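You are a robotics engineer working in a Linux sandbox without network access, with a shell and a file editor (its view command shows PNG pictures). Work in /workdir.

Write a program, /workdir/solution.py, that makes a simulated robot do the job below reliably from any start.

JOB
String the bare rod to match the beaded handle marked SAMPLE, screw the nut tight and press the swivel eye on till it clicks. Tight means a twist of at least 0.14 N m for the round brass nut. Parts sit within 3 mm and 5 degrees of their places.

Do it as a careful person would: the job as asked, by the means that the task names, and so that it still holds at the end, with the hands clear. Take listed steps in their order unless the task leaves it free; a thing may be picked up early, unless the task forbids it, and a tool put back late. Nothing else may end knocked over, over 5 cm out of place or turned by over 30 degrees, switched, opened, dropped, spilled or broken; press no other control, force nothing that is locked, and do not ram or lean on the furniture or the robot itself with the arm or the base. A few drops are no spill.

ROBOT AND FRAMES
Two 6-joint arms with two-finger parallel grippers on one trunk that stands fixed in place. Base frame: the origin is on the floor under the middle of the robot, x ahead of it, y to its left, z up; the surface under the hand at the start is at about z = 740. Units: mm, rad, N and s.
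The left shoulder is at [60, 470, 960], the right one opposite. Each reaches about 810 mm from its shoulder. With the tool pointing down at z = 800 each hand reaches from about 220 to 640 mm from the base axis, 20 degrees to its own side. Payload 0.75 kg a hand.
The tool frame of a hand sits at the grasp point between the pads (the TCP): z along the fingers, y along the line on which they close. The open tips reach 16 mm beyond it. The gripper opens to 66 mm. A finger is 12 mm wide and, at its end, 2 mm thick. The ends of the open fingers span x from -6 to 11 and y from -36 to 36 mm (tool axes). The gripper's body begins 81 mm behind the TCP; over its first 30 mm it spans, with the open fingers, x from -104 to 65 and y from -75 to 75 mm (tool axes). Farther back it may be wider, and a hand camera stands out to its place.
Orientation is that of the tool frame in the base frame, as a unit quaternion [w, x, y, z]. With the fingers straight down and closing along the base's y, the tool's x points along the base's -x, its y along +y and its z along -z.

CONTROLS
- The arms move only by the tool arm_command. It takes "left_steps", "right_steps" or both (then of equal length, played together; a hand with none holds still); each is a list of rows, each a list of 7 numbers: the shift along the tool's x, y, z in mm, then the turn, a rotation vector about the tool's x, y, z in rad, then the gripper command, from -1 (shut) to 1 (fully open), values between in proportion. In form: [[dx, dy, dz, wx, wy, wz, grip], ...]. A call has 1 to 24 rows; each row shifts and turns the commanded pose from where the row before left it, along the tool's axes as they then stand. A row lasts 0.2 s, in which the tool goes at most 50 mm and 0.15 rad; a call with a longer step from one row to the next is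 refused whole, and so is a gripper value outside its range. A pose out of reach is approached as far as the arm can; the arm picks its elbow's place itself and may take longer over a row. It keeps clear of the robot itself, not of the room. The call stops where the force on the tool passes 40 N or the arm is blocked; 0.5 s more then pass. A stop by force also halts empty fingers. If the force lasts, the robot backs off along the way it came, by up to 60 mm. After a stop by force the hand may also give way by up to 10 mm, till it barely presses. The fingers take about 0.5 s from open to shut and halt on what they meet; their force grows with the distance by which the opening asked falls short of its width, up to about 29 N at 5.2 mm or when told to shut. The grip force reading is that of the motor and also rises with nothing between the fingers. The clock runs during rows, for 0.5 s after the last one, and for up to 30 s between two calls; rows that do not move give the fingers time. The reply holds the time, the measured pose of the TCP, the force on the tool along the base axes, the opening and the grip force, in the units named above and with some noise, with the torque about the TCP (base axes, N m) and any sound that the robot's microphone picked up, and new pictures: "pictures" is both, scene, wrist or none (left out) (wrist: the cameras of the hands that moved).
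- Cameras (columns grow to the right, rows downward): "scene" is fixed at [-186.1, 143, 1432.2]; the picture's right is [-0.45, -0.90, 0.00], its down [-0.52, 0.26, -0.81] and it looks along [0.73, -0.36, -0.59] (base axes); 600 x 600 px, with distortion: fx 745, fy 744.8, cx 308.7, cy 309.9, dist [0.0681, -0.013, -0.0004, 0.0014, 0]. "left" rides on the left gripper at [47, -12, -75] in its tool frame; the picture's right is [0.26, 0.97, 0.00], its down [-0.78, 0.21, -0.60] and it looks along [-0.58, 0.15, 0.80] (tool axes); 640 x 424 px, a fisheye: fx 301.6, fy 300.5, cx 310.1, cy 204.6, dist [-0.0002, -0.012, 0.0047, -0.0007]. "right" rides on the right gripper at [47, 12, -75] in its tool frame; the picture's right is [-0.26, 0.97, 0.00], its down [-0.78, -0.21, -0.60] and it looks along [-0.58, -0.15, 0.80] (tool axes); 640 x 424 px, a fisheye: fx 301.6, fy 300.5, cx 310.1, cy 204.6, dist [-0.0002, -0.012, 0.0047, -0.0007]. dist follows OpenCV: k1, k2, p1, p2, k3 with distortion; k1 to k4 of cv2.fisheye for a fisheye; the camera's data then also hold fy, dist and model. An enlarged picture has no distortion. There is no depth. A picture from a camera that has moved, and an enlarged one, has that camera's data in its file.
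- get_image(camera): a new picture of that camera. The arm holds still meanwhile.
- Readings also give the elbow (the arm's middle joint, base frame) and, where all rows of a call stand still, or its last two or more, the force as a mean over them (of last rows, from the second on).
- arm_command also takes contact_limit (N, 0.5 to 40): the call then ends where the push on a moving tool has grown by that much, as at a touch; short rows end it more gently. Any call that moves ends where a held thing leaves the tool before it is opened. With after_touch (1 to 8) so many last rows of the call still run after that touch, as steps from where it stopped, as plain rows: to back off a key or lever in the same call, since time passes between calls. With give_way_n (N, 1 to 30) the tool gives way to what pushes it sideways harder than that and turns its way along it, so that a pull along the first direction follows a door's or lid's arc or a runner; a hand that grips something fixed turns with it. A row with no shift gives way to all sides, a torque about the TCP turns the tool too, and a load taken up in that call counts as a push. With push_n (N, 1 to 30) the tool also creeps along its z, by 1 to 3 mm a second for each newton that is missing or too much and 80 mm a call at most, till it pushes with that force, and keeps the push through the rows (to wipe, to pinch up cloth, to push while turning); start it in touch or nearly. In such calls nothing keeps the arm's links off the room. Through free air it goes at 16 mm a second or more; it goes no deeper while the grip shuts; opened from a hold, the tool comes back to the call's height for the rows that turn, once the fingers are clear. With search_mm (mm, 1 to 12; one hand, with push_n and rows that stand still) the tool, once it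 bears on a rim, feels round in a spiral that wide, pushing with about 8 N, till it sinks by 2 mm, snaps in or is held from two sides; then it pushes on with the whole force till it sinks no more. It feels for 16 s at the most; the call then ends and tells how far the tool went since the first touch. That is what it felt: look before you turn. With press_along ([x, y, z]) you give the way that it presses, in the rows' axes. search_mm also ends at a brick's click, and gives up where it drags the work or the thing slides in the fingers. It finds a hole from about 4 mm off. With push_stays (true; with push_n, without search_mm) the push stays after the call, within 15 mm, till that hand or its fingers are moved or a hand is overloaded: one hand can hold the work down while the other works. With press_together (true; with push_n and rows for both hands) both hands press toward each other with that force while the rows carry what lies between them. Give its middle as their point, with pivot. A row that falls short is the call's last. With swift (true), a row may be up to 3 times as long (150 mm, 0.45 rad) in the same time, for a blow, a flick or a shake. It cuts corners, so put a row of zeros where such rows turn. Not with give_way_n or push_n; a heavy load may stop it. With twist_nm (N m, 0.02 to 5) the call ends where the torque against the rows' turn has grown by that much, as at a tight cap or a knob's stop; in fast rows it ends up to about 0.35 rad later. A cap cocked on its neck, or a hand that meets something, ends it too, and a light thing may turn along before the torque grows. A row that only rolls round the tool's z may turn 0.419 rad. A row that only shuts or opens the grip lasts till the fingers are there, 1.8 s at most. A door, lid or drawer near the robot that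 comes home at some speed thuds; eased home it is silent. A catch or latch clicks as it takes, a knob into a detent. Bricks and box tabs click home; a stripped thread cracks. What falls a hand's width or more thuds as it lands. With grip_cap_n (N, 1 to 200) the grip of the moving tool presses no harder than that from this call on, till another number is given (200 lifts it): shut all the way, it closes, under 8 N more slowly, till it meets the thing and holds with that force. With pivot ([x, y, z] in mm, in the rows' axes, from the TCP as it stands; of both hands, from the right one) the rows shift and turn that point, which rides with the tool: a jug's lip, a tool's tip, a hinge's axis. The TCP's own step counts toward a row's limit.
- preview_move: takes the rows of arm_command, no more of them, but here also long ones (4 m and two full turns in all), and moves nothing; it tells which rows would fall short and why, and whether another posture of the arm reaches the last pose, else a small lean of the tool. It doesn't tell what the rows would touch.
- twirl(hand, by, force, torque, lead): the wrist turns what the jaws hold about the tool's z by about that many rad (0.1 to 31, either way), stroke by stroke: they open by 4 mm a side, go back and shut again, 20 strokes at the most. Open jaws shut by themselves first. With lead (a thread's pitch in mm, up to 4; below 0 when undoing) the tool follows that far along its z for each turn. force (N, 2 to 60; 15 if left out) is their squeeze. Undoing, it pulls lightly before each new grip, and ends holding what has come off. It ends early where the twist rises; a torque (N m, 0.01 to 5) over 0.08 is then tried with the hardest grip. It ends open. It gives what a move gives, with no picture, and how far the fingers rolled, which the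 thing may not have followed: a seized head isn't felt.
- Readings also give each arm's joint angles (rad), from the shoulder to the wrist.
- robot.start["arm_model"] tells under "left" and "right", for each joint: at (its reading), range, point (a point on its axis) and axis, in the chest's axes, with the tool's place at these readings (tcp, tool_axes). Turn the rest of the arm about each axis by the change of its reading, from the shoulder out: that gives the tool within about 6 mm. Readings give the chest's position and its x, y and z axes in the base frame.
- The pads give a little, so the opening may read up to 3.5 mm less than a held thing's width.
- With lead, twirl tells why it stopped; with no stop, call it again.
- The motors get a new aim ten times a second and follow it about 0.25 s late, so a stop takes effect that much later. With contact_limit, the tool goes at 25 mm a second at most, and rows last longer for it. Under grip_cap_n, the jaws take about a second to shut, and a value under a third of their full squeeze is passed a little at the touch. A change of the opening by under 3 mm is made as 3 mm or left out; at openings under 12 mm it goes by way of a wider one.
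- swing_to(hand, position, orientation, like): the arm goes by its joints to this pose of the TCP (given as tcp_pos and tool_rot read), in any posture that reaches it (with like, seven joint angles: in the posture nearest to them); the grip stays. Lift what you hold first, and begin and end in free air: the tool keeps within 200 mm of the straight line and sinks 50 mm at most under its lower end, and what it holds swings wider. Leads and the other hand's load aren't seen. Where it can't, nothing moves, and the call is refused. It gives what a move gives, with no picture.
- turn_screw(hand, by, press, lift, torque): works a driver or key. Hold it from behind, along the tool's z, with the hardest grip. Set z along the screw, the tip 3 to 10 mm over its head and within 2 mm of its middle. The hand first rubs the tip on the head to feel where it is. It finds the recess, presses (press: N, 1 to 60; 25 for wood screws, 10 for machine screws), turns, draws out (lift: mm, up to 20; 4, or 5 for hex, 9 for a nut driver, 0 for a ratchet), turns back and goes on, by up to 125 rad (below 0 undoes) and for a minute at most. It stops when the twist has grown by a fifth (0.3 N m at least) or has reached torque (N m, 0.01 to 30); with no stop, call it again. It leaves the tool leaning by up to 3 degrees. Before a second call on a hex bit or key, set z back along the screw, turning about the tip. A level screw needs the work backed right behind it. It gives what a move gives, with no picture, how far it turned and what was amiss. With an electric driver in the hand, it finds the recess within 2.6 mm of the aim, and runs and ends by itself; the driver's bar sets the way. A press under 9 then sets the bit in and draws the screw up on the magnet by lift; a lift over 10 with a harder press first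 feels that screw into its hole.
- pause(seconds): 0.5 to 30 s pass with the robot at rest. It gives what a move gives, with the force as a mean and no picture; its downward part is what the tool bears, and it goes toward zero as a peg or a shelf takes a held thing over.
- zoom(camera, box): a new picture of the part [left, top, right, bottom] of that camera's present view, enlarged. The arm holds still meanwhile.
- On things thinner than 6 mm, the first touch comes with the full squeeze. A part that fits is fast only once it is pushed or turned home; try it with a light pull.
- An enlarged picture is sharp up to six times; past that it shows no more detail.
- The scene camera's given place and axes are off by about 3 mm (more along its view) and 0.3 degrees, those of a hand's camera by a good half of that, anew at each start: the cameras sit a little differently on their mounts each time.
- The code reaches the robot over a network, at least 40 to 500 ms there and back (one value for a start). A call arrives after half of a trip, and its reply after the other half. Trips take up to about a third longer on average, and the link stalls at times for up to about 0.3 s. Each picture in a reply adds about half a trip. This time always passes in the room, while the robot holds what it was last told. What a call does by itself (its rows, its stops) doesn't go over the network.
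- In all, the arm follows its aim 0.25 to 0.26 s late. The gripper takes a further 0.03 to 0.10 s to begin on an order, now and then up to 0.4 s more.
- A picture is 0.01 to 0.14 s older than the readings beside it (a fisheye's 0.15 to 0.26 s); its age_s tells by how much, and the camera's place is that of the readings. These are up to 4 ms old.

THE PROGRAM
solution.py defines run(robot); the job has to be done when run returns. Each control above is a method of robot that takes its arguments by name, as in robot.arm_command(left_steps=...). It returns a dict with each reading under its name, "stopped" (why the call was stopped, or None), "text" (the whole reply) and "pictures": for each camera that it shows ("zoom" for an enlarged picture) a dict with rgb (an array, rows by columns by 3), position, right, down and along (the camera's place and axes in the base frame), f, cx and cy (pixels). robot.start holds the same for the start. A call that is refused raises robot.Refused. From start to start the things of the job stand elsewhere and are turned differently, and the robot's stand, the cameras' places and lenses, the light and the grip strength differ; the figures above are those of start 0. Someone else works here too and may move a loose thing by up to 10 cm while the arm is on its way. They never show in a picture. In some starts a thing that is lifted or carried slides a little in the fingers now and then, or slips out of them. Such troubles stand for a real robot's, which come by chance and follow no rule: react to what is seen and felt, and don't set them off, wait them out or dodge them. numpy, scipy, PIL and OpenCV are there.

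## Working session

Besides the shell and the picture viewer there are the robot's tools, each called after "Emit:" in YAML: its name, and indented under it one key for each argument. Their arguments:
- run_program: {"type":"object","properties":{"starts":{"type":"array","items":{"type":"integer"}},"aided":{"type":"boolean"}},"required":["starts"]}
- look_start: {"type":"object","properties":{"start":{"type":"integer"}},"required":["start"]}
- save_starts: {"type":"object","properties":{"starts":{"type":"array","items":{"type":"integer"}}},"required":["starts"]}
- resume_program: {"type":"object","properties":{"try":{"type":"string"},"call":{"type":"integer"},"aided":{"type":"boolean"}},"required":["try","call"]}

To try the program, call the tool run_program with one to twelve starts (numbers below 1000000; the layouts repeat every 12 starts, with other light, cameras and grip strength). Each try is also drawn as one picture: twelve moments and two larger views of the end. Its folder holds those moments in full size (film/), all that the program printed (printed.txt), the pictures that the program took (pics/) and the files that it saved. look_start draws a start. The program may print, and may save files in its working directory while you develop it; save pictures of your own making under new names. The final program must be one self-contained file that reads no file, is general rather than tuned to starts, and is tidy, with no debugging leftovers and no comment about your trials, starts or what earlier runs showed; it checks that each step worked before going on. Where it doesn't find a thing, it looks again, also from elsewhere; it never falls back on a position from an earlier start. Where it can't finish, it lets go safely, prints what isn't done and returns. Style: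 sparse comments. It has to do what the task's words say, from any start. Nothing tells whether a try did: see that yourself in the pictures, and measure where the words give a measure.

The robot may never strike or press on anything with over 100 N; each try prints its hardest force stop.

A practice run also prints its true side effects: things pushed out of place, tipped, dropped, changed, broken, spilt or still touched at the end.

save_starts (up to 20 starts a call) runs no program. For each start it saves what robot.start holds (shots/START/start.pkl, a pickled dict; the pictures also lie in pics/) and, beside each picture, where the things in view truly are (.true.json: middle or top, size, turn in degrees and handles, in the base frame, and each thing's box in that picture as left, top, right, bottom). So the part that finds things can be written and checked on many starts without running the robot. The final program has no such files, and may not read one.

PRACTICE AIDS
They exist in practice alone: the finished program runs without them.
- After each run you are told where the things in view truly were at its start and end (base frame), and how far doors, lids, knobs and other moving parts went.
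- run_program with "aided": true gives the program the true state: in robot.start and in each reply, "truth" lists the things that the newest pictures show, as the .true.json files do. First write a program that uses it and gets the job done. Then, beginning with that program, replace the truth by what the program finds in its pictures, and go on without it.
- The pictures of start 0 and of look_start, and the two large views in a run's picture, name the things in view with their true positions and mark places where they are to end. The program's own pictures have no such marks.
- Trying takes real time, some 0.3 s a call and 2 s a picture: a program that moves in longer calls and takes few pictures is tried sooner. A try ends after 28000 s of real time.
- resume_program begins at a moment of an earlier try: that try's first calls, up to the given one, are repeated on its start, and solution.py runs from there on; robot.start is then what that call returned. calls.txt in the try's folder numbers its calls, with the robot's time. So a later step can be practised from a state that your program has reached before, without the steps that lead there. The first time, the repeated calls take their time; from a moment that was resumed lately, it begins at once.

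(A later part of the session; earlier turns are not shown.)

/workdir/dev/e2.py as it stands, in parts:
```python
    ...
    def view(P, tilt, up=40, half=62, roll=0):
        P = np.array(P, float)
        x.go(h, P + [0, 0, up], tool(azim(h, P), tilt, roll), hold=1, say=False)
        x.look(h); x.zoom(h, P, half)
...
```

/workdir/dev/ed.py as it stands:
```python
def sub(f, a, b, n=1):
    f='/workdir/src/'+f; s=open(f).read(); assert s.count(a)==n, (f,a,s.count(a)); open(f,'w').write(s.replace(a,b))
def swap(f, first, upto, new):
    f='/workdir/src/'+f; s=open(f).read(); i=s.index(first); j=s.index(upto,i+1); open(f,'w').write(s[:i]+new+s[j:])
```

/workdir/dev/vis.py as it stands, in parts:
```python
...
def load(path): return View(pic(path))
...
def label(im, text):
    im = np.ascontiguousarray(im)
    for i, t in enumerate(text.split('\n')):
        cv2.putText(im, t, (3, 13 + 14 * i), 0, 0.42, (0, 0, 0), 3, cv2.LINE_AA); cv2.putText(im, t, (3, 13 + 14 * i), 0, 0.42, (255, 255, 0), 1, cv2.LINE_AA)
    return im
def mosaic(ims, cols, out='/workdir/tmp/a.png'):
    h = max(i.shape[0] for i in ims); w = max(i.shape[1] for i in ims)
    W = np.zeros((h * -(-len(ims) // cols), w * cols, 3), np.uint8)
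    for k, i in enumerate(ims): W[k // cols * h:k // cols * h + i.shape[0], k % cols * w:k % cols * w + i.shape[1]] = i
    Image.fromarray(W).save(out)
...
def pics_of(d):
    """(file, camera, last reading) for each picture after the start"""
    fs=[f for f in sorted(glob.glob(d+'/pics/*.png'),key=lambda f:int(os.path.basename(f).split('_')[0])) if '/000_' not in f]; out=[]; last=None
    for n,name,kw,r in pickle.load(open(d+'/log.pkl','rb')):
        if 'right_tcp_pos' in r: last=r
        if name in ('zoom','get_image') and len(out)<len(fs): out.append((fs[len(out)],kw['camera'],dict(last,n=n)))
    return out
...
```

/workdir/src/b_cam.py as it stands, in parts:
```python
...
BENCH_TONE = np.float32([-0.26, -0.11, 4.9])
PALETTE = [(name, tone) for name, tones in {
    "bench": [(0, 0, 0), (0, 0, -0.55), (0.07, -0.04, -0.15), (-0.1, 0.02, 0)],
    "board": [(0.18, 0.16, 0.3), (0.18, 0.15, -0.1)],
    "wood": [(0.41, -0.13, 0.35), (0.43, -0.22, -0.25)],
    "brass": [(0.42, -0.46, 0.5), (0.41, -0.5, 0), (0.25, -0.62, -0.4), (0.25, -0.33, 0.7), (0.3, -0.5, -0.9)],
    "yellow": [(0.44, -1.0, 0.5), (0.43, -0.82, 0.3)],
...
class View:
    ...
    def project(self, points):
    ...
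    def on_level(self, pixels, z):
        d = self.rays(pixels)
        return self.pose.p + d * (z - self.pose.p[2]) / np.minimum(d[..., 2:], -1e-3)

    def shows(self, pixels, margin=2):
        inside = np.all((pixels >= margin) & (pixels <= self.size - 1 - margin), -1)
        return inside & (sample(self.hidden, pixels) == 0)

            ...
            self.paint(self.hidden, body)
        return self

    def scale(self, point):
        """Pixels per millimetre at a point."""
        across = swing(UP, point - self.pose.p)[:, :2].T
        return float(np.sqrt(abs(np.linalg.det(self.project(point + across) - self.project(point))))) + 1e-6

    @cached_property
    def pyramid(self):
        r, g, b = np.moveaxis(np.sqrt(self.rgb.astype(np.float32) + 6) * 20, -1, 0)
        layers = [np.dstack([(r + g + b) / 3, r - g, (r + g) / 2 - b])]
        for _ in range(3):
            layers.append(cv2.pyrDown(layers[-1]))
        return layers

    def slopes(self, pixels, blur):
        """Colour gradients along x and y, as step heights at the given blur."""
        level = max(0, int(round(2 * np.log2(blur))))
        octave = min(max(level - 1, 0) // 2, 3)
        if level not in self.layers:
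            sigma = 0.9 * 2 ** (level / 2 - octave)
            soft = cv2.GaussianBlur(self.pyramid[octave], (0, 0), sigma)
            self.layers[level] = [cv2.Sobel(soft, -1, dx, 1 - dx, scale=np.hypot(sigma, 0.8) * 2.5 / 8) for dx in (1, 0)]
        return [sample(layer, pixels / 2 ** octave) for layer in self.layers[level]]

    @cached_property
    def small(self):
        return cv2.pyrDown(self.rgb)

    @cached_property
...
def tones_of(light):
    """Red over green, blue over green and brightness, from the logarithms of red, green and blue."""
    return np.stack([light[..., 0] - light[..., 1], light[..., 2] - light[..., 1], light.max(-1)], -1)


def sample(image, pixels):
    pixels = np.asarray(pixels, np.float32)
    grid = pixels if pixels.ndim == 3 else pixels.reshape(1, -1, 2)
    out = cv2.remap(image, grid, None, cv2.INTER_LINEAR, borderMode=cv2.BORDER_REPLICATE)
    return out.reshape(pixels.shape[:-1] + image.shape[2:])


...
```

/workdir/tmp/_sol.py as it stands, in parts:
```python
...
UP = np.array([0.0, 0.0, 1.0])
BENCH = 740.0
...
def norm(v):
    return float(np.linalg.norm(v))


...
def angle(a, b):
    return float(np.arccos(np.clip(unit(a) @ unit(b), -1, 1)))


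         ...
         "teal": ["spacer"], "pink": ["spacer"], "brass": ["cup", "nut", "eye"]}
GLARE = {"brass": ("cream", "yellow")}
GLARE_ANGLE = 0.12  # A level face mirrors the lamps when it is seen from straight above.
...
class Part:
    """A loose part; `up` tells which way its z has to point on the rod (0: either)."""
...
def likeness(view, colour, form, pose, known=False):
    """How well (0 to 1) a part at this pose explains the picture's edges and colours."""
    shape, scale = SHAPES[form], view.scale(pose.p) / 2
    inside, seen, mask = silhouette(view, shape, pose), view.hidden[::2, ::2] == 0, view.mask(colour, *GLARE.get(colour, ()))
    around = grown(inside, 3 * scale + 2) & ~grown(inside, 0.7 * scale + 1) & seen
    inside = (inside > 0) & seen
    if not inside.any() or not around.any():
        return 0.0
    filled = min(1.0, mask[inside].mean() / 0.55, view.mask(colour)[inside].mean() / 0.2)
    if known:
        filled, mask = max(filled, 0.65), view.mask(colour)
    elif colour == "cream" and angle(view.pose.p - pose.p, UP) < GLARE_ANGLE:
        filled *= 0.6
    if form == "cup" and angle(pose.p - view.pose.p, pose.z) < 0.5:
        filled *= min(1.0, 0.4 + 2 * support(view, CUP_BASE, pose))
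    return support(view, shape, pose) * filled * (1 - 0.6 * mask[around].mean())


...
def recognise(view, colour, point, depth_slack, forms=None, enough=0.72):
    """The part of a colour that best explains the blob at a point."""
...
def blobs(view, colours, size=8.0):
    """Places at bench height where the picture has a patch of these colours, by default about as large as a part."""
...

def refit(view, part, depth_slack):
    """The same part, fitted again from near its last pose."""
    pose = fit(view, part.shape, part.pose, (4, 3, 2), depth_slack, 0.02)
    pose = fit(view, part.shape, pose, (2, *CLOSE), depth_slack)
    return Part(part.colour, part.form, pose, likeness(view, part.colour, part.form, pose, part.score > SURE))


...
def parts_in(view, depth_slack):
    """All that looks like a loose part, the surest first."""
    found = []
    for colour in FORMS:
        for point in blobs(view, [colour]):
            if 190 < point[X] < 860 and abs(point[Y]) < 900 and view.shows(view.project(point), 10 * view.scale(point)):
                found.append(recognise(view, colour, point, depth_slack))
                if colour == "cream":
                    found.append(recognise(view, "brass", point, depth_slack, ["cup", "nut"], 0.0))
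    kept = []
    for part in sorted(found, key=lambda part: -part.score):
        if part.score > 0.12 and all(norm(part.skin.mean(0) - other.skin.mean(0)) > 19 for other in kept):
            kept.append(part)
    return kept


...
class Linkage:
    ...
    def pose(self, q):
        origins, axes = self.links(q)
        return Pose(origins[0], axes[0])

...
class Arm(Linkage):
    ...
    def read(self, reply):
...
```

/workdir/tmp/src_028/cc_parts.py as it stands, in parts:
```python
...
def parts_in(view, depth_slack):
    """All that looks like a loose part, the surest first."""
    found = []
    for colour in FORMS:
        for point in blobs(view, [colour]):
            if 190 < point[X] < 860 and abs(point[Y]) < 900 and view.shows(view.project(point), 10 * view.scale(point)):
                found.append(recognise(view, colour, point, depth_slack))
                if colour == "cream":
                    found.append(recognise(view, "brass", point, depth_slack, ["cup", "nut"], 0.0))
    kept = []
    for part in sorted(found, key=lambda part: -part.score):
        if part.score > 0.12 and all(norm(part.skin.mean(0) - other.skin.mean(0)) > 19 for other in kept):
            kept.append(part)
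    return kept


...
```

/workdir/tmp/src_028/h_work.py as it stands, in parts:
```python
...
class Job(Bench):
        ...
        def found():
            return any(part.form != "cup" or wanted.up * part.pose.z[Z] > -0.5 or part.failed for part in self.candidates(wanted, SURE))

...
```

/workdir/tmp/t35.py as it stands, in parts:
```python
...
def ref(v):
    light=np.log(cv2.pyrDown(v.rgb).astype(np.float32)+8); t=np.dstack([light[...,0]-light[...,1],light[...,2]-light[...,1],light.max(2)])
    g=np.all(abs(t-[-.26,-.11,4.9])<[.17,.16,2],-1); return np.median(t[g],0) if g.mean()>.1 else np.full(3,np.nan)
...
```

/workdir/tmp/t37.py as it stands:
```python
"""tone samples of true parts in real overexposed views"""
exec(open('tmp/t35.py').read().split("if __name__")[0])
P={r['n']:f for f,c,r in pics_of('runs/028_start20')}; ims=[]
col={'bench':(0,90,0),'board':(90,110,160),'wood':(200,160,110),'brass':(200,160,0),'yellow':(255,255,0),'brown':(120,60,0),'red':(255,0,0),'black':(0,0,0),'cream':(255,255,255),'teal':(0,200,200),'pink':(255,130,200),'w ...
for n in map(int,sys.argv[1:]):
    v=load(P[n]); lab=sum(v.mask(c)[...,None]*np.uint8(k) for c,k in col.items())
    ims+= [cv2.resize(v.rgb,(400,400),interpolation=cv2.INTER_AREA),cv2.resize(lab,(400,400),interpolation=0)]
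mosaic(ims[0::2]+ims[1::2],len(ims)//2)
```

```bash
cd /workdir && python3 tmp/t37.py 128 132 134 143 && cat tmp/t35.py && cat tmp/t25.py && grep -n "note" runs/028_start20/trace.txt | cut -c1-220 | head -60
```

```text
exec(open('dev/vis.py').read())
def ref(v):
    light=np.log(cv2.pyrDown(v.rgb).astype(np.float32)+8); t=np.dstack([light[...,0]-light[...,1],light[...,2]-light[...,1],light.max(2)])
    g=np.all(abs(t-[-.26,-.11,4.9])<[.17,.16,2],-1); return np.median(t[g],0) if g.mean()>.1 else np.full(3,np.nan)
if __name__=='__main__':
  for d in sorted(glob.glob('runs/02[468]_start*'),key=lambda d:int(d.split('start')[1])):
    P=pics_of(d); sc=np.array([ref(load(f)) for f,c,r in P if c=='scene'][:8]); h=np.array([ref(load(f)) for f,c,r in P[20::8] if c=='right'])
    print(d.split('start')[1],ref(load(d+'/pics/000_scene.png'))[2:],np.nanmedian(sc,0),np.nanmedian(h,0),np.array([np.nanmin(h[:,2]),np.nanmax(h[:,2])]))
import sys
if len(sys.argv)>1:
    exec(open('dev/vis.py').read().replace("sorted(glob.glob('/workdir/src/*.py'))","['/workdir/tmp/old.py']"))
else: exec(open('dev/vis.py').read())
import time
res=[];fp=[];t0=time.time()
for s in (0,1,3,4,8,11):
    d=f'runs/024_start{s}'
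    T=[t for t in pickle.load(open(d+'/log.pkl','rb'))[0][3]['truth'] if t['name'] in KINDS]
    best={}
    for f,c,r in pics_of(d):
        if c!='scene' or r['n']>30: continue
        for p in parts_in(load(f),3):
            m=[i for i,t in enumerate(T) if norm((p.skin.mean(0)-t['centre'])[:2])<24 and KINDS[t['name']]==(p.form,p.colour)]
            if m: best[m[0]]=max(best.get(m[0],(0,)),(p.score,np.degrees(angle(p.pose.z if p.form in('cup','eye') else p.axis,UP))))
            elif p.score>.45 and p.colour not in('pink','yellow'): fp.append((s,str(p),p.pose.p[:2].round().tolist(),round(float(p.score),2)))
    for i,t in enumerate(T):
        b=best.get(i,(0,0)); res.append(b[0])
        if b[0]<.58 or abs(b[1]-t['tilt'])%180>10: print(s,t['name'],t['centre'],t['tilt'],np.round(b,2))
print(np.percentile(res,[10,25,50]),fp,time.time()-t0)
3:  note 7 black bead [ 350. -317.  747.] 0.79; pink spacer [ 506. -361.  748.] 0.75; brass cup [ 440. -413.  752.] 0.73;
4:  note 8 black bead [ 347. -314.  749.] 0.78; pink spacer [ 504. -359.  748.] 0.76; brass cup [ 441. -415.  752.] 0.74;
5:  note 9 black bead [ 349. -316.  748.] 0.79; brown bead [ 580. -383.  753.] 0.76; brass cup [ 440. -414.  752.] 0.74; pink spacer [ 503. -359.  749.] 0.74;
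6:  note 10 pink spacer [ 504. -359.  748.] 0.75; brown bead [477. -53. 752.] 0.74; brass cup [ 440. -414.  752.] 0.73; brown bead [ 579. -383.  753.] 0.68; brass cup [ 606. -240.  742.] 0.62; black bead [ 606. -180.  75
7:  note 11 brown bead [476. -52. 753.] 0.78; teal spacer [578. -39. 749.] 0.76; black bead [ 610. -184.  755.] 0.58; brass cup [410. -74. 748.] 0.44;
8:  note 12 teal spacer [583. -42. 747.] 0.77; brass cup [524. 169. 752.] 0.65; brass cup [454. 234. 753.] 0.37;
9:  note 13 brass cup [528. 168. 750.] 0.70; cream spacer [695. 341. 754.] 0.51; brass cup [455. 232. 754.] 0.35; black bead [513. 466. 751.] 0.34; black bead [512. 501. 752.] 0.32;
10:  note 14 black bead [ 348. -315.  748.] 0.81; brass cup [ 442. -416.  751.] 0.74;
11:  note 15 black bead [ 347. -314.  748.] 0.80; brown bead [ 580. -383.  753.] 0.76; brass cup [ 442. -417.  751.] 0.74; pink spacer [ 504. -359.  749.] 0.74; red bead [ 809. -623.  759.] 0.31;
12:  note 16 brown bead [ 577. -380.  754.] 0.76; pink spacer [ 503. -358.  749.] 0.72; brown bead [ 819. -393.  753.] 0.48; yellow bead [399. -62. 755.] 0.45; yellow bead [ 648. -288.  757.] 0.42; brass cup [417. -80. 7
13:  note 17 brown bead [477. -53. 752.] 0.78; teal spacer [580. -40. 748.] 0.72; black bead [ 610. -184.  754.] 0.60; brown bead [ 812. -388.  755.] 0.50; brass cup [ 597. -243.  745.] 0.49; yellow bead [398. -62. 755.]
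14:  note 18 teal spacer [580. -40. 748.] 0.75; brown bead [473. -50. 753.] 0.67; brass cup [528. 168. 750.] 0.61; brass cup [457. 231. 753.] 0.31;
15:  note 19 brass cup [527. 168. 750.] 0.62; brass cup [454. 235. 754.] 0.36;
16:  note 20 cream spacer [692. 350. 741.] 0.45; black bead [513. 467. 751.] 0.33;
17:  note 21 black bead [ 347. -315.  748.] 0.81; brass cup [ 441. -415.  752.] 0.75; pink spacer [ 506. -361.  748.] 0.73; brown bead [ 576. -380.  754.] 0.72;
18:  note 22 pink spacer [ 503. -358.  749.] 0.74; brown bead [ 577. -381.  754.] 0.73; brown bead [ 811. -391.  755.] 0.58; brass cup [ 775. -361.  751.] 0.48; yellow bead [ 648. -288.  757.] 0.45; brass nut [ 593. -279
19:  note 23 brown bead [481. -56. 751.] 0.74; black bead [ 606. -181.  756.] 0.53; brown bead [ 815. -391.  754.] 0.47; brass cup [ 593. -239.  747.] 0.45; yellow bead [399. -63. 755.] 0.44; brass nut [ 591. -278.  749.
20:  note 24 brown bead [476. -53. 753.] 0.77; teal spacer [579. -40. 749.] 0.71; black bead [ 610. -184.  754.] 0.60; cream spacer [536.  27. 752.] 0.40;
21:  note 25 brass cup [527. 168. 750.] 0.66; brass eye [462. 229. 749.] 0.31;
22:  note 26 cream spacer [688. 343. 751.] 0.44; brass cup [460. 232. 751.] 0.36;
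23:  note 27 cream spacer [691. 342. 750.] 0.45;
41:  note 45 brass cup [541. 160. 750.] 0.73;
58:  note 65 brass cup [399. 137. 747.] 0.86; brass nut [422. 259. 745.] 0.38;
91:  note 96 brown bead [ 575. -371.  757.] 0.82; teal spacer [ 633. -411.  744.] 0.78;
120:  note 124 black bead [690. 388. 755.] 0.41;
121:  note 128 teal spacer [589. -41. 743.] 0.78;
122:  note 130 cream spacer [ 415. -266.  750.] 0.41; brass cup [387. -56. 749.] 0.40;
123:  note 132 teal spacer [582. -37. 743.] 0.75; black bead [ 619. -179.  741.] 0.70; brown bead [456. -37. 751.] 0.67; brass eye [ 460. -198.  752.] 0.60; brass nut [ 585. -265.  747.] 0.54; brass nut [ 601. -206.  748
124:  note 134 red bead [ 302. -415.  753.] 0.87; brass cup [ 442. -407.  749.] 0.78; black bead [ 348. -311.  740.] 0.71; cream spacer [ 406. -271.  747.] 0.30;
125:  note 136
126:  note 138 teal spacer [ 633. -409.  742.] 0.68; cream spacer [ 593. -227.  745.] 0.41;
127:  note 140
128:  note 143 teal spacer [589. -40. 740.] 0.80; brown bead [464. -44. 750.] 0.78; black bead [ 623. -184.  747.] 0.70; brass nut [ 592. -270.  747.] 0.56; brass cup [392. -60. 755.] 0.42; cream spacer [ 655. -203.  749
129:  note 147 brass eye [492. 301. 744.] 0.37;
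130:  note 150 teal spacer [586. -40. 742.] 0.72; black bead [ 622. -185.  743.] 0.67; brass nut [ 595. -227.  750.] 0.39; brass nut [ 599. -202.  751.] 0.31;
131:  note 152 black bead [ 346. -316.  747.] 0.87; brass cup [ 442. -411.  749.] 0.80; red bead [ 301. -419.  753.] 0.65; brass nut [ 586. -260.  743.] 0.50;
132:  note 155 teal spacer [592. -54. 740.] 0.74;
133:  note 158 teal spacer [ 631. -405.  744.] 0.69;
134:  note 161 cream spacer [502. 251. 745.] 0.32;
135:  note 164 black bead [ 618. -183.  743.] 0.69; brass nut [ 585. -267.  750.] 0.58; yellow bead [ 602. -249.  752.] 0.37; brass cup [ 602. -206.  744.] 0.30;
136:  note 166 teal spacer [585. -39. 744.] 0.72;
137:  note 168 black bead [ 349. -317.  738.] 0.69; red bead [ 299. -416.  757.] 0.69;
138:  note 170
139:  note 172
140:  note 175 cream spacer [690. 348. 751.] 0.34; cream spacer [501. 296. 752.] 0.31;
141:  note 178 brown bead [460. -37. 749.] 0.81; black bead [ 613. -179.  753.] 0.74; brass eye [ 462. -198.  751.] 0.64; brass cup [384. -53. 751.] 0.39; cream spacer [ 475. -188.  746.] 0.35; cream spacer [ 421. -264. 
142:  note 180 brass cup [ 442. -413.  754.] 0.75; teal spacer [ 633. -408.  741.] 0.67; black bead [ 615. -177.  748.] 0.59; brass eye [ 583. -263.  754.] 0.32;
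143:  note 182 brass cup [393. -57. 747.] 0.45;
144:  note 185
147:  note 190 black bead [ 350. -317.  751.] 0.70; brass eye [ 451. -192.  750.] 0.49;
148:  note 192 brass nut [ 584. -266.  755.] 0.59; black bead [ 612. -186.  760.] 0.39; brass nut [ 594. -213.  751.] 0.34;
149:  note 195 black bead [690. 388. 757.] 0.41;
150:  note 198 brown bead [459. -38. 748.] 0.83; teal spacer [584. -38. 742.] 0.77; black bead [ 619. -181.  744.] 0.71; brass eye [ 462. -199.  752.] 0.66; brass cup [387. -58. 759.] 0.47; cream spacer [ 553. -260.  752
151:  note 200 black bead [ 345. -316.  745.] 0.86; brass cup [ 442. -411.  750.] 0.79; teal spacer [ 632. -405.  740.] 0.79; brass nut [ 586. -260.  744.] 0.53; cream spacer [ 594. -202.  749.] 0.31;
152:  note 202 teal spacer [583. -37. 745.] 0.77; black bead [ 618. -176.  743.] 0.77; cream spacer [ 482. -190.  746.] 0.34; brass cup [ 597. -211.  749.] 0.31;
153:  note 204 black bead [ 350. -321.  740.] 0.74; brass eye [ 462. -197.  748.] 0.54; brass cup [386. -58. 757.] 0.42;
154:  note 206 brown bead [467. -43. 745.] 0.82; teal spacer [587. -39. 740.] 0.81; cream spacer [357. -70. 746.] 0.39; brass cup [392. -59. 751.] 0.37;
155:  note 208 brown bead [461. -43. 753.] 0.96; teal spacer [587. -40. 742.] 0.72; black bead [ 625. -186.  743.] 0.68;
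156:  note 210 teal spacer [ 632. -407.  742.] 0.66; red bead [ 807. -566.  763.] 0.53;
157:  note 212 red bead [ 302. -416.  753.] 0.82; brass cup [ 442. -407.  749.] 0.82; black bead [ 348. -312.  740.] 0.74;
```

View /workdir/tmp/a.png

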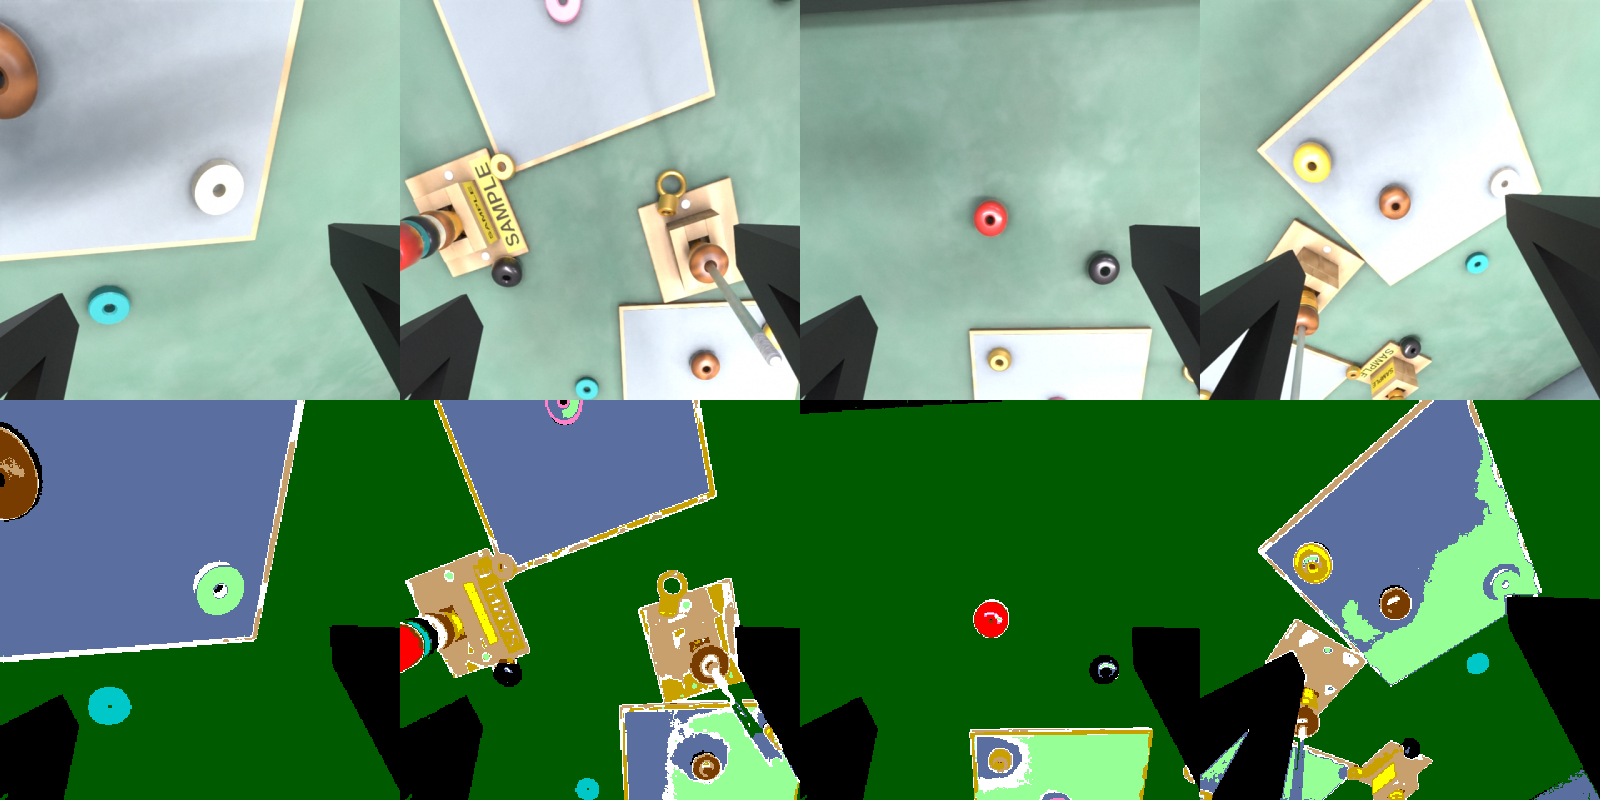

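```bash
cd /workdir && cat > tmp/t38.py <<'EOF'
exec(open('tmp/t35.py').read().split("if __name__")[0])
P={r['n']:f for f,c,r in pics_of('runs/028_start20')}
ims=[]
for n,(x,y),name in [(128,(218,188),'cream'),(132,(102,166),'nut'),(132,(163,8),'pink'),(134,(199,360),'cup'),(143,(305,184),'cream'),(143,(111,162),'yellow'),(132,(290,210),'wood'),(132,(270,195),'eye')]:
    v=load(P[n]); k=v.size[0]/400; c=(x*k,y*k); r=int(40*k)
    im=cv2.getRectSubPix(v.rgb,(2*r,2*r),c); ims.append(label(cv2.resize(im,(350,350),interpolation=0),name))
    print(name,n,ref(v),v.size); print(' '.join(','.join(map(str,p)) for p in im[r,r-24:r+25:4]))
mosaic(ims,4)
EOF
python3 tmp/t38.py; grep -n "mask(" src/*.py | cut -c1-170
```

```text
cream 128 [-0.2  -0.1   5.37] [640 640]
255,254,255 255,255,255 255,255,255 255,255,254 188,185,176 138,140,138 120,121,119 119,115,106 135,124,109 239,234,217 254,254,254 253,253,253 254,253,253
nut 132 [-0.19 -0.09  5.28] [640 640]
112,103,65 239,219,124 255,255,191 254,255,191 215,169,93 163,116,68 164,132,109 134,116,93 255,255,197 255,255,201 249,231,158 192,147,89 228,193,163
pink 132 [-0.19 -0.09  5.28] [640 640]
255,227,252 254,236,254 255,240,255 254,241,255 255,242,255 255,244,255 255,242,255 255,247,255 255,246,254 254,246,254 254,246,254 255,246,255 249,198,231
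cup 134 [-0.19 -0.09  5.26] [640 640]
205,211,224 183,180,179 180,151,77 255,254,179 255,255,183 123,98,49 98,83,65 180,159,101 255,255,191 255,246,164 217,179,97 200,200,201 218,226,240
cream 143 [-0.19 -0.1   5.37] [640 640]
195,189,180 255,255,255 254,254,254 255,255,254 255,255,254 147,141,133 153,140,125 233,230,224 255,254,255 255,255,255 255,255,255 254,255,255 254,254,254
yellow 143 [-0.19 -0.1   5.37] [640 640]
255,255,112 255,255,144 255,255,207 255,255,254 255,253,198 200,165,70 95,67,10 191,163,74 255,255,195 255,255,204 255,255,170 254,254,134 255,254,108
wood 132 [-0.19 -0.09  5.28] [640 640]
179,135,72 172,144,121 170,143,121 167,139,119 157,131,113 163,134,113 164,136,112 159,130,108 155,127,104 151,125,102 146,121,100 140,115,94 120,95,74
eye 132 [-0.19 -0.09  5.28] [640 640]
108,125,115 69,78,71 120,101,54 161,132,61 188,152,79 216,177,95 226,185,104 193,158,87 204,168,94 255,226,135 223,178,101 187,152,115 209,178,148
src/b_cam.py:123:    def mask(self, *colours):
src/cc_parts.py:68:    inside, seen, mask = silhouette(view, shape, pose), view.hidden[::2, ::2] == 0, view.mask(colour, *GLARE.get(colour, ()))
src/cc_parts.py:73:    filled = min(1.0, mask[inside].mean() / 0.55, view.mask(colour)[inside].mean() / 0.2)
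src/cc_parts.py:75:        filled, mask = max(filled, 0.65), view.mask(colour)
src/cc_parts.py:135:    mask = view.mask(*colours).astype(np.float32)
src/cc_parts.py:170:    mask = cv2.morphologyEx(view.mask("board", "wood") * free, cv2.MORPH_OPEN, np.ones((int(1.5 * scale) | 1,) * 2, np.uint8))
src/cc_parts.py:172:    if sample(mask, ring).sum() > sample(view.mask("bench") * free, ring).sum() and (part.flat or part.form == "eye"):
src/cc_parts.py:204:            found.append((support(view, STAND, seen), seen.p, float(view.mask("yellow")[area > 0].mean())))
src/cc_parts.py:213:    sums = {colour: np.r_[0, np.cumsum(sample(view.mask(colour), pixels).mean(1))] for colour in FORMS}
src/g_job.py:69:        self.bare[shown] = sample(view.mask("bench"), pixels / 2)[shown]
src/h_work.py:282:        filled = view.mask(part.colour, *GLARE.get(part.colour, ()))[inside].sum() / (inside.sum() + 1)
```

View /workdir/tmp/a.png

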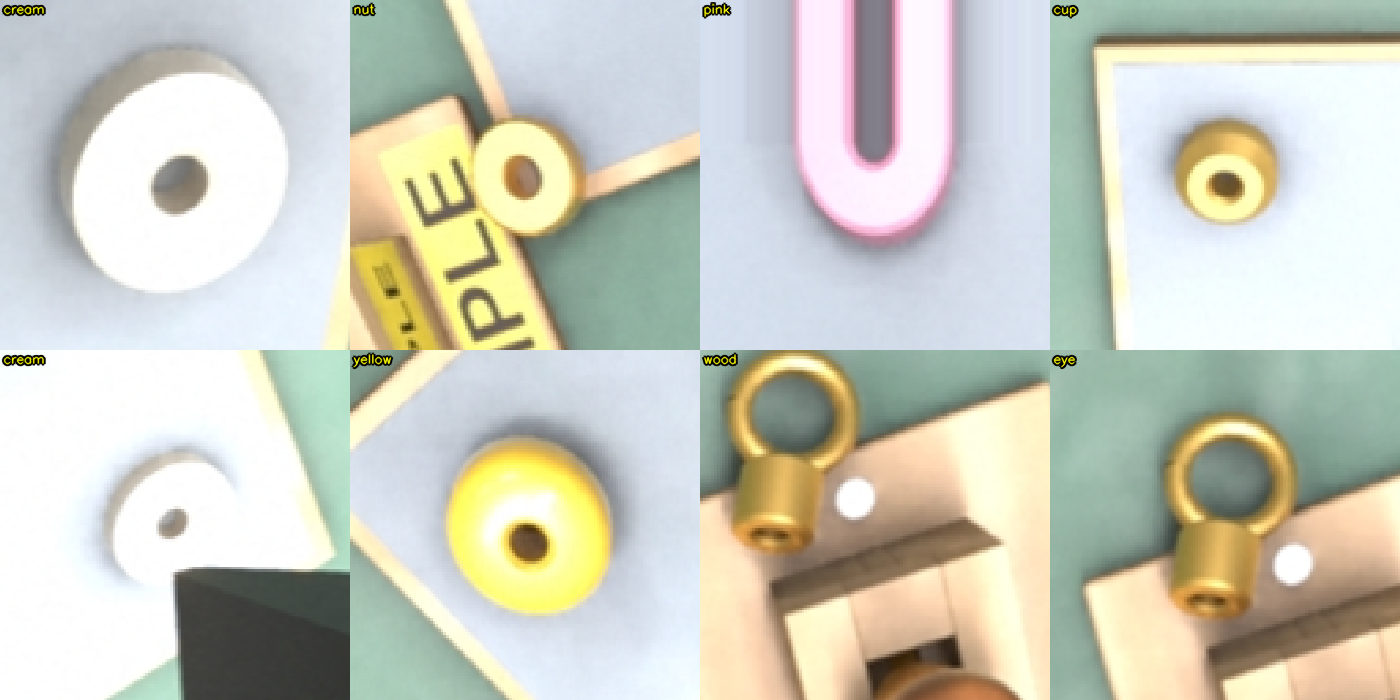

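```bash
cd /workdir && nproc && cat > tmp/e1.py <<'EOF'
exec(open('dev/ed.py').read())
swap('b_cam','    @cached_property\n    def labels','    def mask','''    @cached_property
    def labels(self):
        """At half size, each pixel's nearest palette entry; one more than the last stands for white-out."""
        tones = tones_of(np.log(self.small + np.float32(8)))
        green = np.all(abs(tones - BENCH_TONE) < [0.15, 0.12, 0.7], -1)
        known = np.array([tone for _, tone in PALETTE]) + (np.median(tones[green], 0) if green.mean() > 0.03 else BENCH_TONE)
        light, excess = known[:, [0, 2, 1]] * [1, 0, 1], np.arange(0, 0.9, 0.06)[:, None]
        clipped = tones_of(np.minimum(light - light.max(1, keepdims=True) + excess[..., None], 0))
        clipped[..., 2] = known[:, 2] - excess
        labels, burnt = nearest(tones, known), self.small.max(-1) > 250
        labels[burnt] = nearest(tones[burnt], clipped.reshape(-1, 3)) % len(PALETTE)
        labels[self.small.min(-1) > 248] = len(PALETTE)
        return labels

''')
sub('b_cam','def sample(image','''def nearest(tones, known):
    known, weight = np.float32(known), np.float32([1, 1, 0.1])
    return (known ** 2 @ weight - 2 * tones @ (known * weight).T).argmin(-1)


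def sample(image''')
sub('cc_parts','GLARE = {"brass": ("cream", "yellow")}','GLARE = {"brass": ("cream", "yellow", "white"), "cream": ("white",), "pink": ("white",)}')
swap('cc_parts','    filled = min(1.0, mask[inside]','    if form == "cup" and angle','''    own, white = view.mask(colour), view.mask("white")
    filled = min(1.0, mask[inside].mean() / 0.55, np.average((own + white)[inside], weights=1 - 0.96 * white[inside]) / 0.2)
    if known:
        filled, mask = max(filled, 0.65), own
    elif colour == "cream" and angle(view.pose.p - pose.p, UP) < GLARE_ANGLE:
        filled *= 0.6
''')
sub('cc_parts','(1 - 0.6 * mask[around].mean())','(1 - 0.6 * (mask > white)[around].mean())')
sub('cc_parts','def refit(view','''def bores(view):
    """Places where a spot as large as a bore lies amid white-out."""
    _, _, stats, middles = cv2.connectedComponentsWithStats(np.uint8(view.small.min(-1) < 225), connectivity=4)
    points = view.on_level(2 * np.nan_to_num(middles), BENCH + 10)
    return [point for point, area in zip(points[1:], stats[1:, cv2.CC_STAT_AREA]) if 3 < area / view.scale(point) ** 2 < 25]


def refit(view''')
sub('cc_parts','view.mask("board", "wood")','view.mask("board", "wood", "white")')
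swap('cc_parts','        for point in blobs(view, [colour]):','    kept = []','''        points = blobs(view, [colour])
        if colour == "cream":
            points += [bore for bore in bores(view) if all(norm(bore - point) > 7 for point in points)]
        for point in points:
            if 190 < point[X] < 860 and abs(point[Y]) < 900 and view.shows(view.project(point), 10 * view.scale(point)):
                part = recognise(view, colour, point, depth_slack)
                found.append(part)
                if colour == "cream":
                    found.append(Part("pink", "spacer", part.pose, min(part.score + 0.02, likeness(view, "pink", "spacer", part.pose) - 0.05)))
                    found.append(recognise(view, "brass", point, depth_slack, ["cup", "nut"], 0.0))
''')
EOF
cat dev/ed.py; python3 tmp/e1.py && python3 tmp/t37.py 128 132 134 143; sed -n 175,330p src/h_work.py
```

```text
2
def sub(f, a, b, n=1):
    f='/workdir/src/'+f; s=open(f).read(); assert s.count(a)==n, (f,a,s.count(a)); open(f,'w').write(s.replace(a,b))
def swap(f, first, upto, new):
    f='/workdir/src/'+f; s=open(f).read(); i=s.index(first); j=s.index(upto,i+1); open(f,'w').write(s[:i]+new+s[j:])
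        arm.line(pose.shifted(7 * UP), 8, rest=0)
        arm.line(pose.shifted(-1.5 * UP), 2.5, learn=0)
        self.parts.append(Part(arm.load.colour, arm.load.form, arm.tool @ arm.load.pose, 0.9))
        arm.let_go()
        arm.line(pose.shifted(50 * UP), 10, rest=0)

    def pick(self, wanted):
        """Picks a part up with the main hand or, where that reaches it badly, with the other."""
        part = self.choose(wanted)
        dbg('== fetch', part, part.pose.p, part.score, 'call', REC.n, 't', REC.t)
        self.park(self.helper)
        arm, grasp = self.main, self.grasp_for(self.main, part, wanted.up)
        if not grasp or grasp.cost > 3:
            self.park(self.main)
            other = self.grasp_for(self.helper, part, wanted.up)
            if other and (not grasp or other.cost + 3 < grasp.cost):
                arm, grasp = self.helper, other
        if not grasp:
            part.failed.append((None, None))
            self.lost = part.pose.p
            raise Setback(f"the {part} can't be reached")
        if not arm.sightings:
            self.sight_stand(arm, Mark(self.rod, 1.5), 0.0)
        self.take(arm, part, wanted.up, grasp)

    def fetch(self, wanted):
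        """Gets a part into the main hand, held so that it can go onto the rod; returns the plan for that."""
        for _ in range(5):
            if not (self.main.load or self.helper.load):
                self.pick(wanted)
            if self.main.load and self.main.load.score > HELD and (plan := self.plan_mount()):
                return plan
            self.put_down(self.main if self.main.load else self.helper)
        raise Setback(f"no good hold of the {wanted} was found")

    # -- stringing

    def over_rod(self, yaw, place):
        """The tool's pose that has the load's mouth at a place, given from the rod's tip in the mouth's axes."""
        return Pose(self.tip, about(Z, yaw)) @ Pose(place) @ self.main.load.mouth.inverse()

    def lookout(self, height):
        """A place for over_rod, just so far aside that the camera sees the tip past the hand; and how freely it does (mm)."""
        arm = self.main
        view, mouth = arm.camera.hiding(arm.fingers + arm.burden), arm.tool @ arm.load.mouth
        clear = cv2.distanceTransform(1 - view.hidden, cv2.DIST_L2, 3)

        def freedom(place):
            return sample(clear, view.project(mouth([-place, -place - 12 * UP]))).min() / view.scale(mouth(-place))

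        places = [aside * heading(way * np.pi / 4) + height * UP for aside in range(0, 32, 2) for way in range(8)]
        best = max(places, key=lambda place: min(freedom(place), 6.5) - 0.05 * norm(place[:2]))
        return best, freedom(best)

    def plan_mount(self):
        """The best yaw of the hand about the rod, and how far down it the hand can take the load; or None."""
        arm, solid, best = self.main, self.solid(self.main), (np.inf, None)
        places, freedom = zip(self.lookout(22), self.lookout(12))
        dbg('  lookout', *places, *freedom)
        if min(freedom) < 3.3 or len(arm.load.failed) > 2 or abs(arm.load.pose.z[Y]) > 0.15:
            return None
        deepest = FREE_RUN.get(arm.load.form, self.tip[Z] - self.stack - 4)
        for yaw in arm.azimuth(self.tip) + np.arange(-12, 12) * np.pi / 12:
            again = sum(np.cos(yaw - tried) > 0.9 for tried in arm.load.failed)
            for depth in {min(deepest, depth) for depth in (70, 45, 25)}:
                postures = [arm.joints(self.over_rod(yaw, place)) for place in (*places, 22 * UP, -depth * UP)]
                ease = min(arm.ease(postures).min(), 2 * min(q[2] - 0.2 for q in postures))
                if ease > 0.03 and (gap := arm.gaps(postures, arm.opening, solid)[0][:, FINGER_BOXES + 2:].min()) > 8:
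                    cost = 2 * shortfall(ease, 0.6) + 5 * shortfall(gap, 25) + 0.05 * norm(postures[0][[3, 5]]) ** 2 - depth / 100
                    best = min(best, (cost + again, (yaw, depth)))
        dbg('  mount', best)
        return best[1]

    def line_up(self, yaw):
        """Brings the load's mouth just over the rod's tip."""
        arm = self.main
        self.tip_mark = Mark(self.tip_mark.p, [3, 3, 1.5])
        for height, spread in ((22, 7), (12, 3)):
            pose = self.over_rod(yaw, self.lookout(height)[0])
            self.go(arm, pose) if height > 20 else arm.line(pose, 6)
            view = arm.look((self.tip + arm.tool(arm.load.pose.p)) / 2, arm.load.shape.extent + 18)
            self.check_load(arm, view)
            if arm.load.score < HELD:
                raise Setback(f"the {arm.load} is not seen in the hand")
            self.find_tip(view.hiding(arm.burden), spread)
        arm.line(self.over_rod(yaw, 8 * UP), 5, rest=0)
        arm.settle(self.over_rod(yaw, 4 * UP), arm.load.mouth.p, along=2, pace=3)

    def lower(self, yaw, depth):
        """Takes the load down the rod; the soft arm stays behind if the bore has missed the tip or binds."""
        arm, mouth = self.main, self.main.load.mouth.p
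        for down in sorted({min(depth, down) for down in (2, 8, 14, depth)}):
            pose = self.over_rod(yaw, -down * UP)
            arm.line(pose, 2.5 if down < 15 else 6, learn=0.2)
            lag = arm.tool(mouth) - pose(mouth)
            dbg('  down', REC.n, down, lag, arm.force)
            if down > 2 and lag[Z] > down - 3 or norm(lag[:2]) > 6:
                raise Setback(f"the {arm.load} did not go onto the rod")

    def spot(self, view, part):
        """Seeks a part near its place on the rod, and updates its pose if it is there."""
        poses = [part.pose.turned(about(Z, a)) for a in np.arange(12 if part.form == "eye" else 1) * np.pi / 12]
        pose, score = max((locate(view, part.shape, pose, 5, 2) for pose in poses), key=lambda seen: seen[1])
        if part.form == "eye":
            pose = fit(view, part.shape, pose, (2, *CLOSE), 4, 0.1)
            score = support(view, part.shape, pose)
        inside = (silhouette(view, part.shape, pose) > 0) & (view.hidden[::2, ::2] == 0)
        filled = view.mask(part.colour, *GLARE.get(part.colour, ()))[inside].sum() / (inside.sum() + 1)
        dbg('  spot', REC.n, part, score, filled, pose.p - part.pose.p, pose.z)
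        if score > 0.48 and filled > 0.25:
            part.pose = pose
            return True

    def on_rod(self, part):
        """Whether a part is seen at its place on the rod, from here or from either side."""
        arm, middle = self.main, part.skin.mean(0)
        views = (self.face(arm, middle, heading(arm.azimuth(middle) + side) - UP, 220, 40) for side in (0.9, -0.9, 0))
        return self.spot(arm.look(middle, 40), part) or any(view and self.spot(view, part) for view in views)

    def string(self, part):
        arm = self.main
        yaw, depth = self.fetch(part)
        away = self.over_rod(yaw, 22 * UP)
        try:
            self.line_up(yaw)
            self.lower(yaw, depth)
        except Setback:
            self.take_stock()
            if arm.load:
                arm.load.failed.append(yaw)
            if arm.load or norm((arm.tool(ENDS) - self.tip)[:2]) > 40:
                raise
        arm.let_go()
        arm.line(arm.tool @ Pose(-45 * UP) if part.form == "eye" else away, 10)
        foot = self.tip[Z] - FREE_RUN[part.form] if part.form in FREE_RUN else self.stack
        part.pose = Pose([*self.tip[:2], foot - part.shape.foot], FLIP if part.up < 0 else None)
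        below, self.stack = self.stack, foot + round(part.shape.height)
        if not self.on_rod(part):
            self.stack, self.lost = below, self.rod
            raise Setback(f"the {part} is not on the rod")

    # -- the nut

    def grip_nut(self, roll, pads):
        arm = self.main
        for _ in range(4):
            arm.take_aim()
            if abs(arm.aim[5] - roll) > 0.2:
                arm.roll(roll)
            pose = arm.upright(self.tip - 16.5 * UP, roll + arm.offset[5], pads)
            if norm(arm.tool(pads) - pose(pads)) > 1.5:
                arm.settle(pose, pads, across=1.0, along=1.3, pace=3)
            arm.set_jaws(0.0)
            dbg('  grip', REC.n, arm.opening, arm.tool(pads) - pose(pads), arm.force)
            if arm.holds(SHAPES["nut"]) and abs((arm.tool(pads) - pose(pads))[Z]) < 2.6:
                returnTraceback (most recent call last):
  File "/workdir/tmp/e1.py", line 2, in <module>
    swap('b_cam','    @cached_property\n    def labels','    def mask','''    @cached_property
    ~~~~^^^^^^^^^^^^^^^^^^^^^^^^^^^^^^^^^^^^^^^^^^^^^^^^^^^^^^^^^^^^^^^^^^^^^^^^^^^^^^^^^^^^^^
        def labels(self):
        ^^^^^^^^^^^^^^^^^
    ...<11 lines>...
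    
    
    ''')
    ^^^^
  File "<string>", line 4, in swap
FileNotFoundError: [Errno 2] No such file or directory: '/workdir/src/b_cam'
```

View /workdir/tmp/a.png

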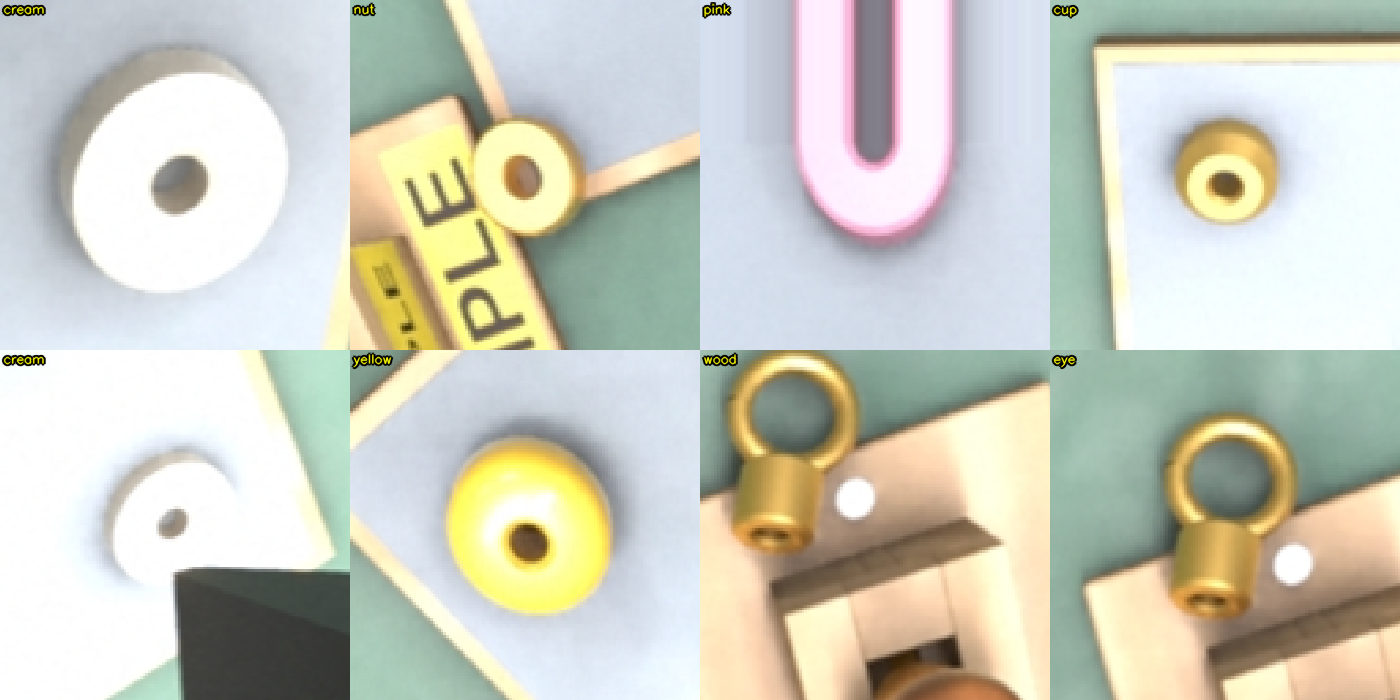

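```bash
cd /workdir && sed -i "s/'b_cam'/'b_cam.py'/; s/'cc_parts'/'cc_parts.py'/; /found.append(Part(\"pink\"/d; s/np.average((own + white)\[inside\]/np.average(own[inside]/" tmp/e1.py && python3 - <<'EOF'
s=open('/workdir/tmp/e1.py').read()
s=s.replace('''                part = recognise(view, colour, point, depth_slack)
                found.append(part)
''','''                found.append(recognise(view, colour, point, depth_slack))
''')
open('/workdir/tmp/e1.py','w').write(s)
EOF
python3 tmp/e1.py && python3 tmp/t37.py 128 132 134 143 && cat > tmp/t39.py <<'EOF'
exec(open('dev/vis.py').read())
import time
P={r['n']:f for f,c,r in pics_of('runs/028_start20')}
for n in map(int,sys.argv[1:]):
    v=load(P[n]); t=time.time(); print(n,len(bores(v)),*[f"{p} {p.pose.p[:2].round()} {p.score:.2f};" for p in parts_in(v,8) if p.score>.36 and p.colour in('cream','brass','pink')],round(time.time()-t,1))
EOF
python3 tmp/t39.py 10 11 16 17 22 23 24 128 132 134 136 138 143 150 152 158 164 166 178 198 202 206 208
```

```text
10 1 pink spacer [ 504. -359.] 0.75; brass cup [ 443. -417.] 0.75; brass nut [ 608. -246.] 0.39; 7.1
11 5 cream spacer [552.  17.] 0.64; brass cup [408. -72.] 0.44; 7.3
16 0 pink spacer [ 503. -358.] 0.72; brass nut [ 591. -278.] 0.42; brass cup [415. -78.] 0.40; brass nut [ 599. -234.] 0.37; brass cup [ 773. -358.] 0.37; 9.3
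17 3 cream spacer [552.  17.] 0.55; brass nut [ 588. -275.] 0.43; brass nut [ 602. -245.] 0.42; brass cup [417. -80.] 0.40; brass cup [ 772. -356.] 0.38; 10.3
22 0 pink spacer [ 504. -359.] 0.74; brass cup [ 775. -361.] 0.48; brass nut [ 594. -280.] 0.43; 8.2
23 3 brass nut [ 592. -279.] 0.43; brass cup [ 774. -361.] 0.41; brass cup [418. -81.] 0.36; 11.5
24 3 cream spacer [535.  27.] 0.53; 3.5
128 1 cream spacer [551.  15.] 0.56; 1.2
132 1 brass eye [ 478. -216.] 0.62; brass nut [ 604. -289.] 0.40; cream spacer [ 451. -142.] 0.36; 17.8
134 0 brass cup [ 453. -430.] 0.79; 1.3
136 1 1.0
138 2 cream spacer [ 715. -327.] 0.61; brass nut [ 597. -286.] 0.50; 8.0
143 1 brass cup [ 623. -265.] 0.43; brass cup [412. -74.] 0.42; cream spacer [551.  14.] 0.41; 8.3
150 0 3.6
152 4 brass cup [ 452. -431.] 0.80; pink spacer [ 511. -370.] 0.68; brass nut [ 602. -286.] 0.52; 8.0
158 2 brass cup [ 450. -427.] 0.77; cream spacer [ 511. -365.] 0.63; 2.1
164 1 cream spacer [ 714. -326.] 0.67; brass nut [ 598. -287.] 0.57; 12.8
166 0 0.5
178 3 brass eye [ 481. -218.] 0.64; brass cup [411. -75.] 0.41; 6.5
198 0 brass eye [ 480. -218.] 0.66; brass cup [411. -74.] 0.47; 11.7
202 3 cream spacer [ 716. -328.] 0.60; brass nut [ 599. -286.] 0.53; cream spacer [549.  19.] 0.41; brass nut [ 499. -209.] 0.40; cream spacer [ 738. -176.] 0.39; 13.1
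206 1 cream spacer [550.  11.] 0.43; brass cup [415. -75.] 0.38; 5.9
208 1 cream spacer [550.  13.] 0.55; 1.5
```

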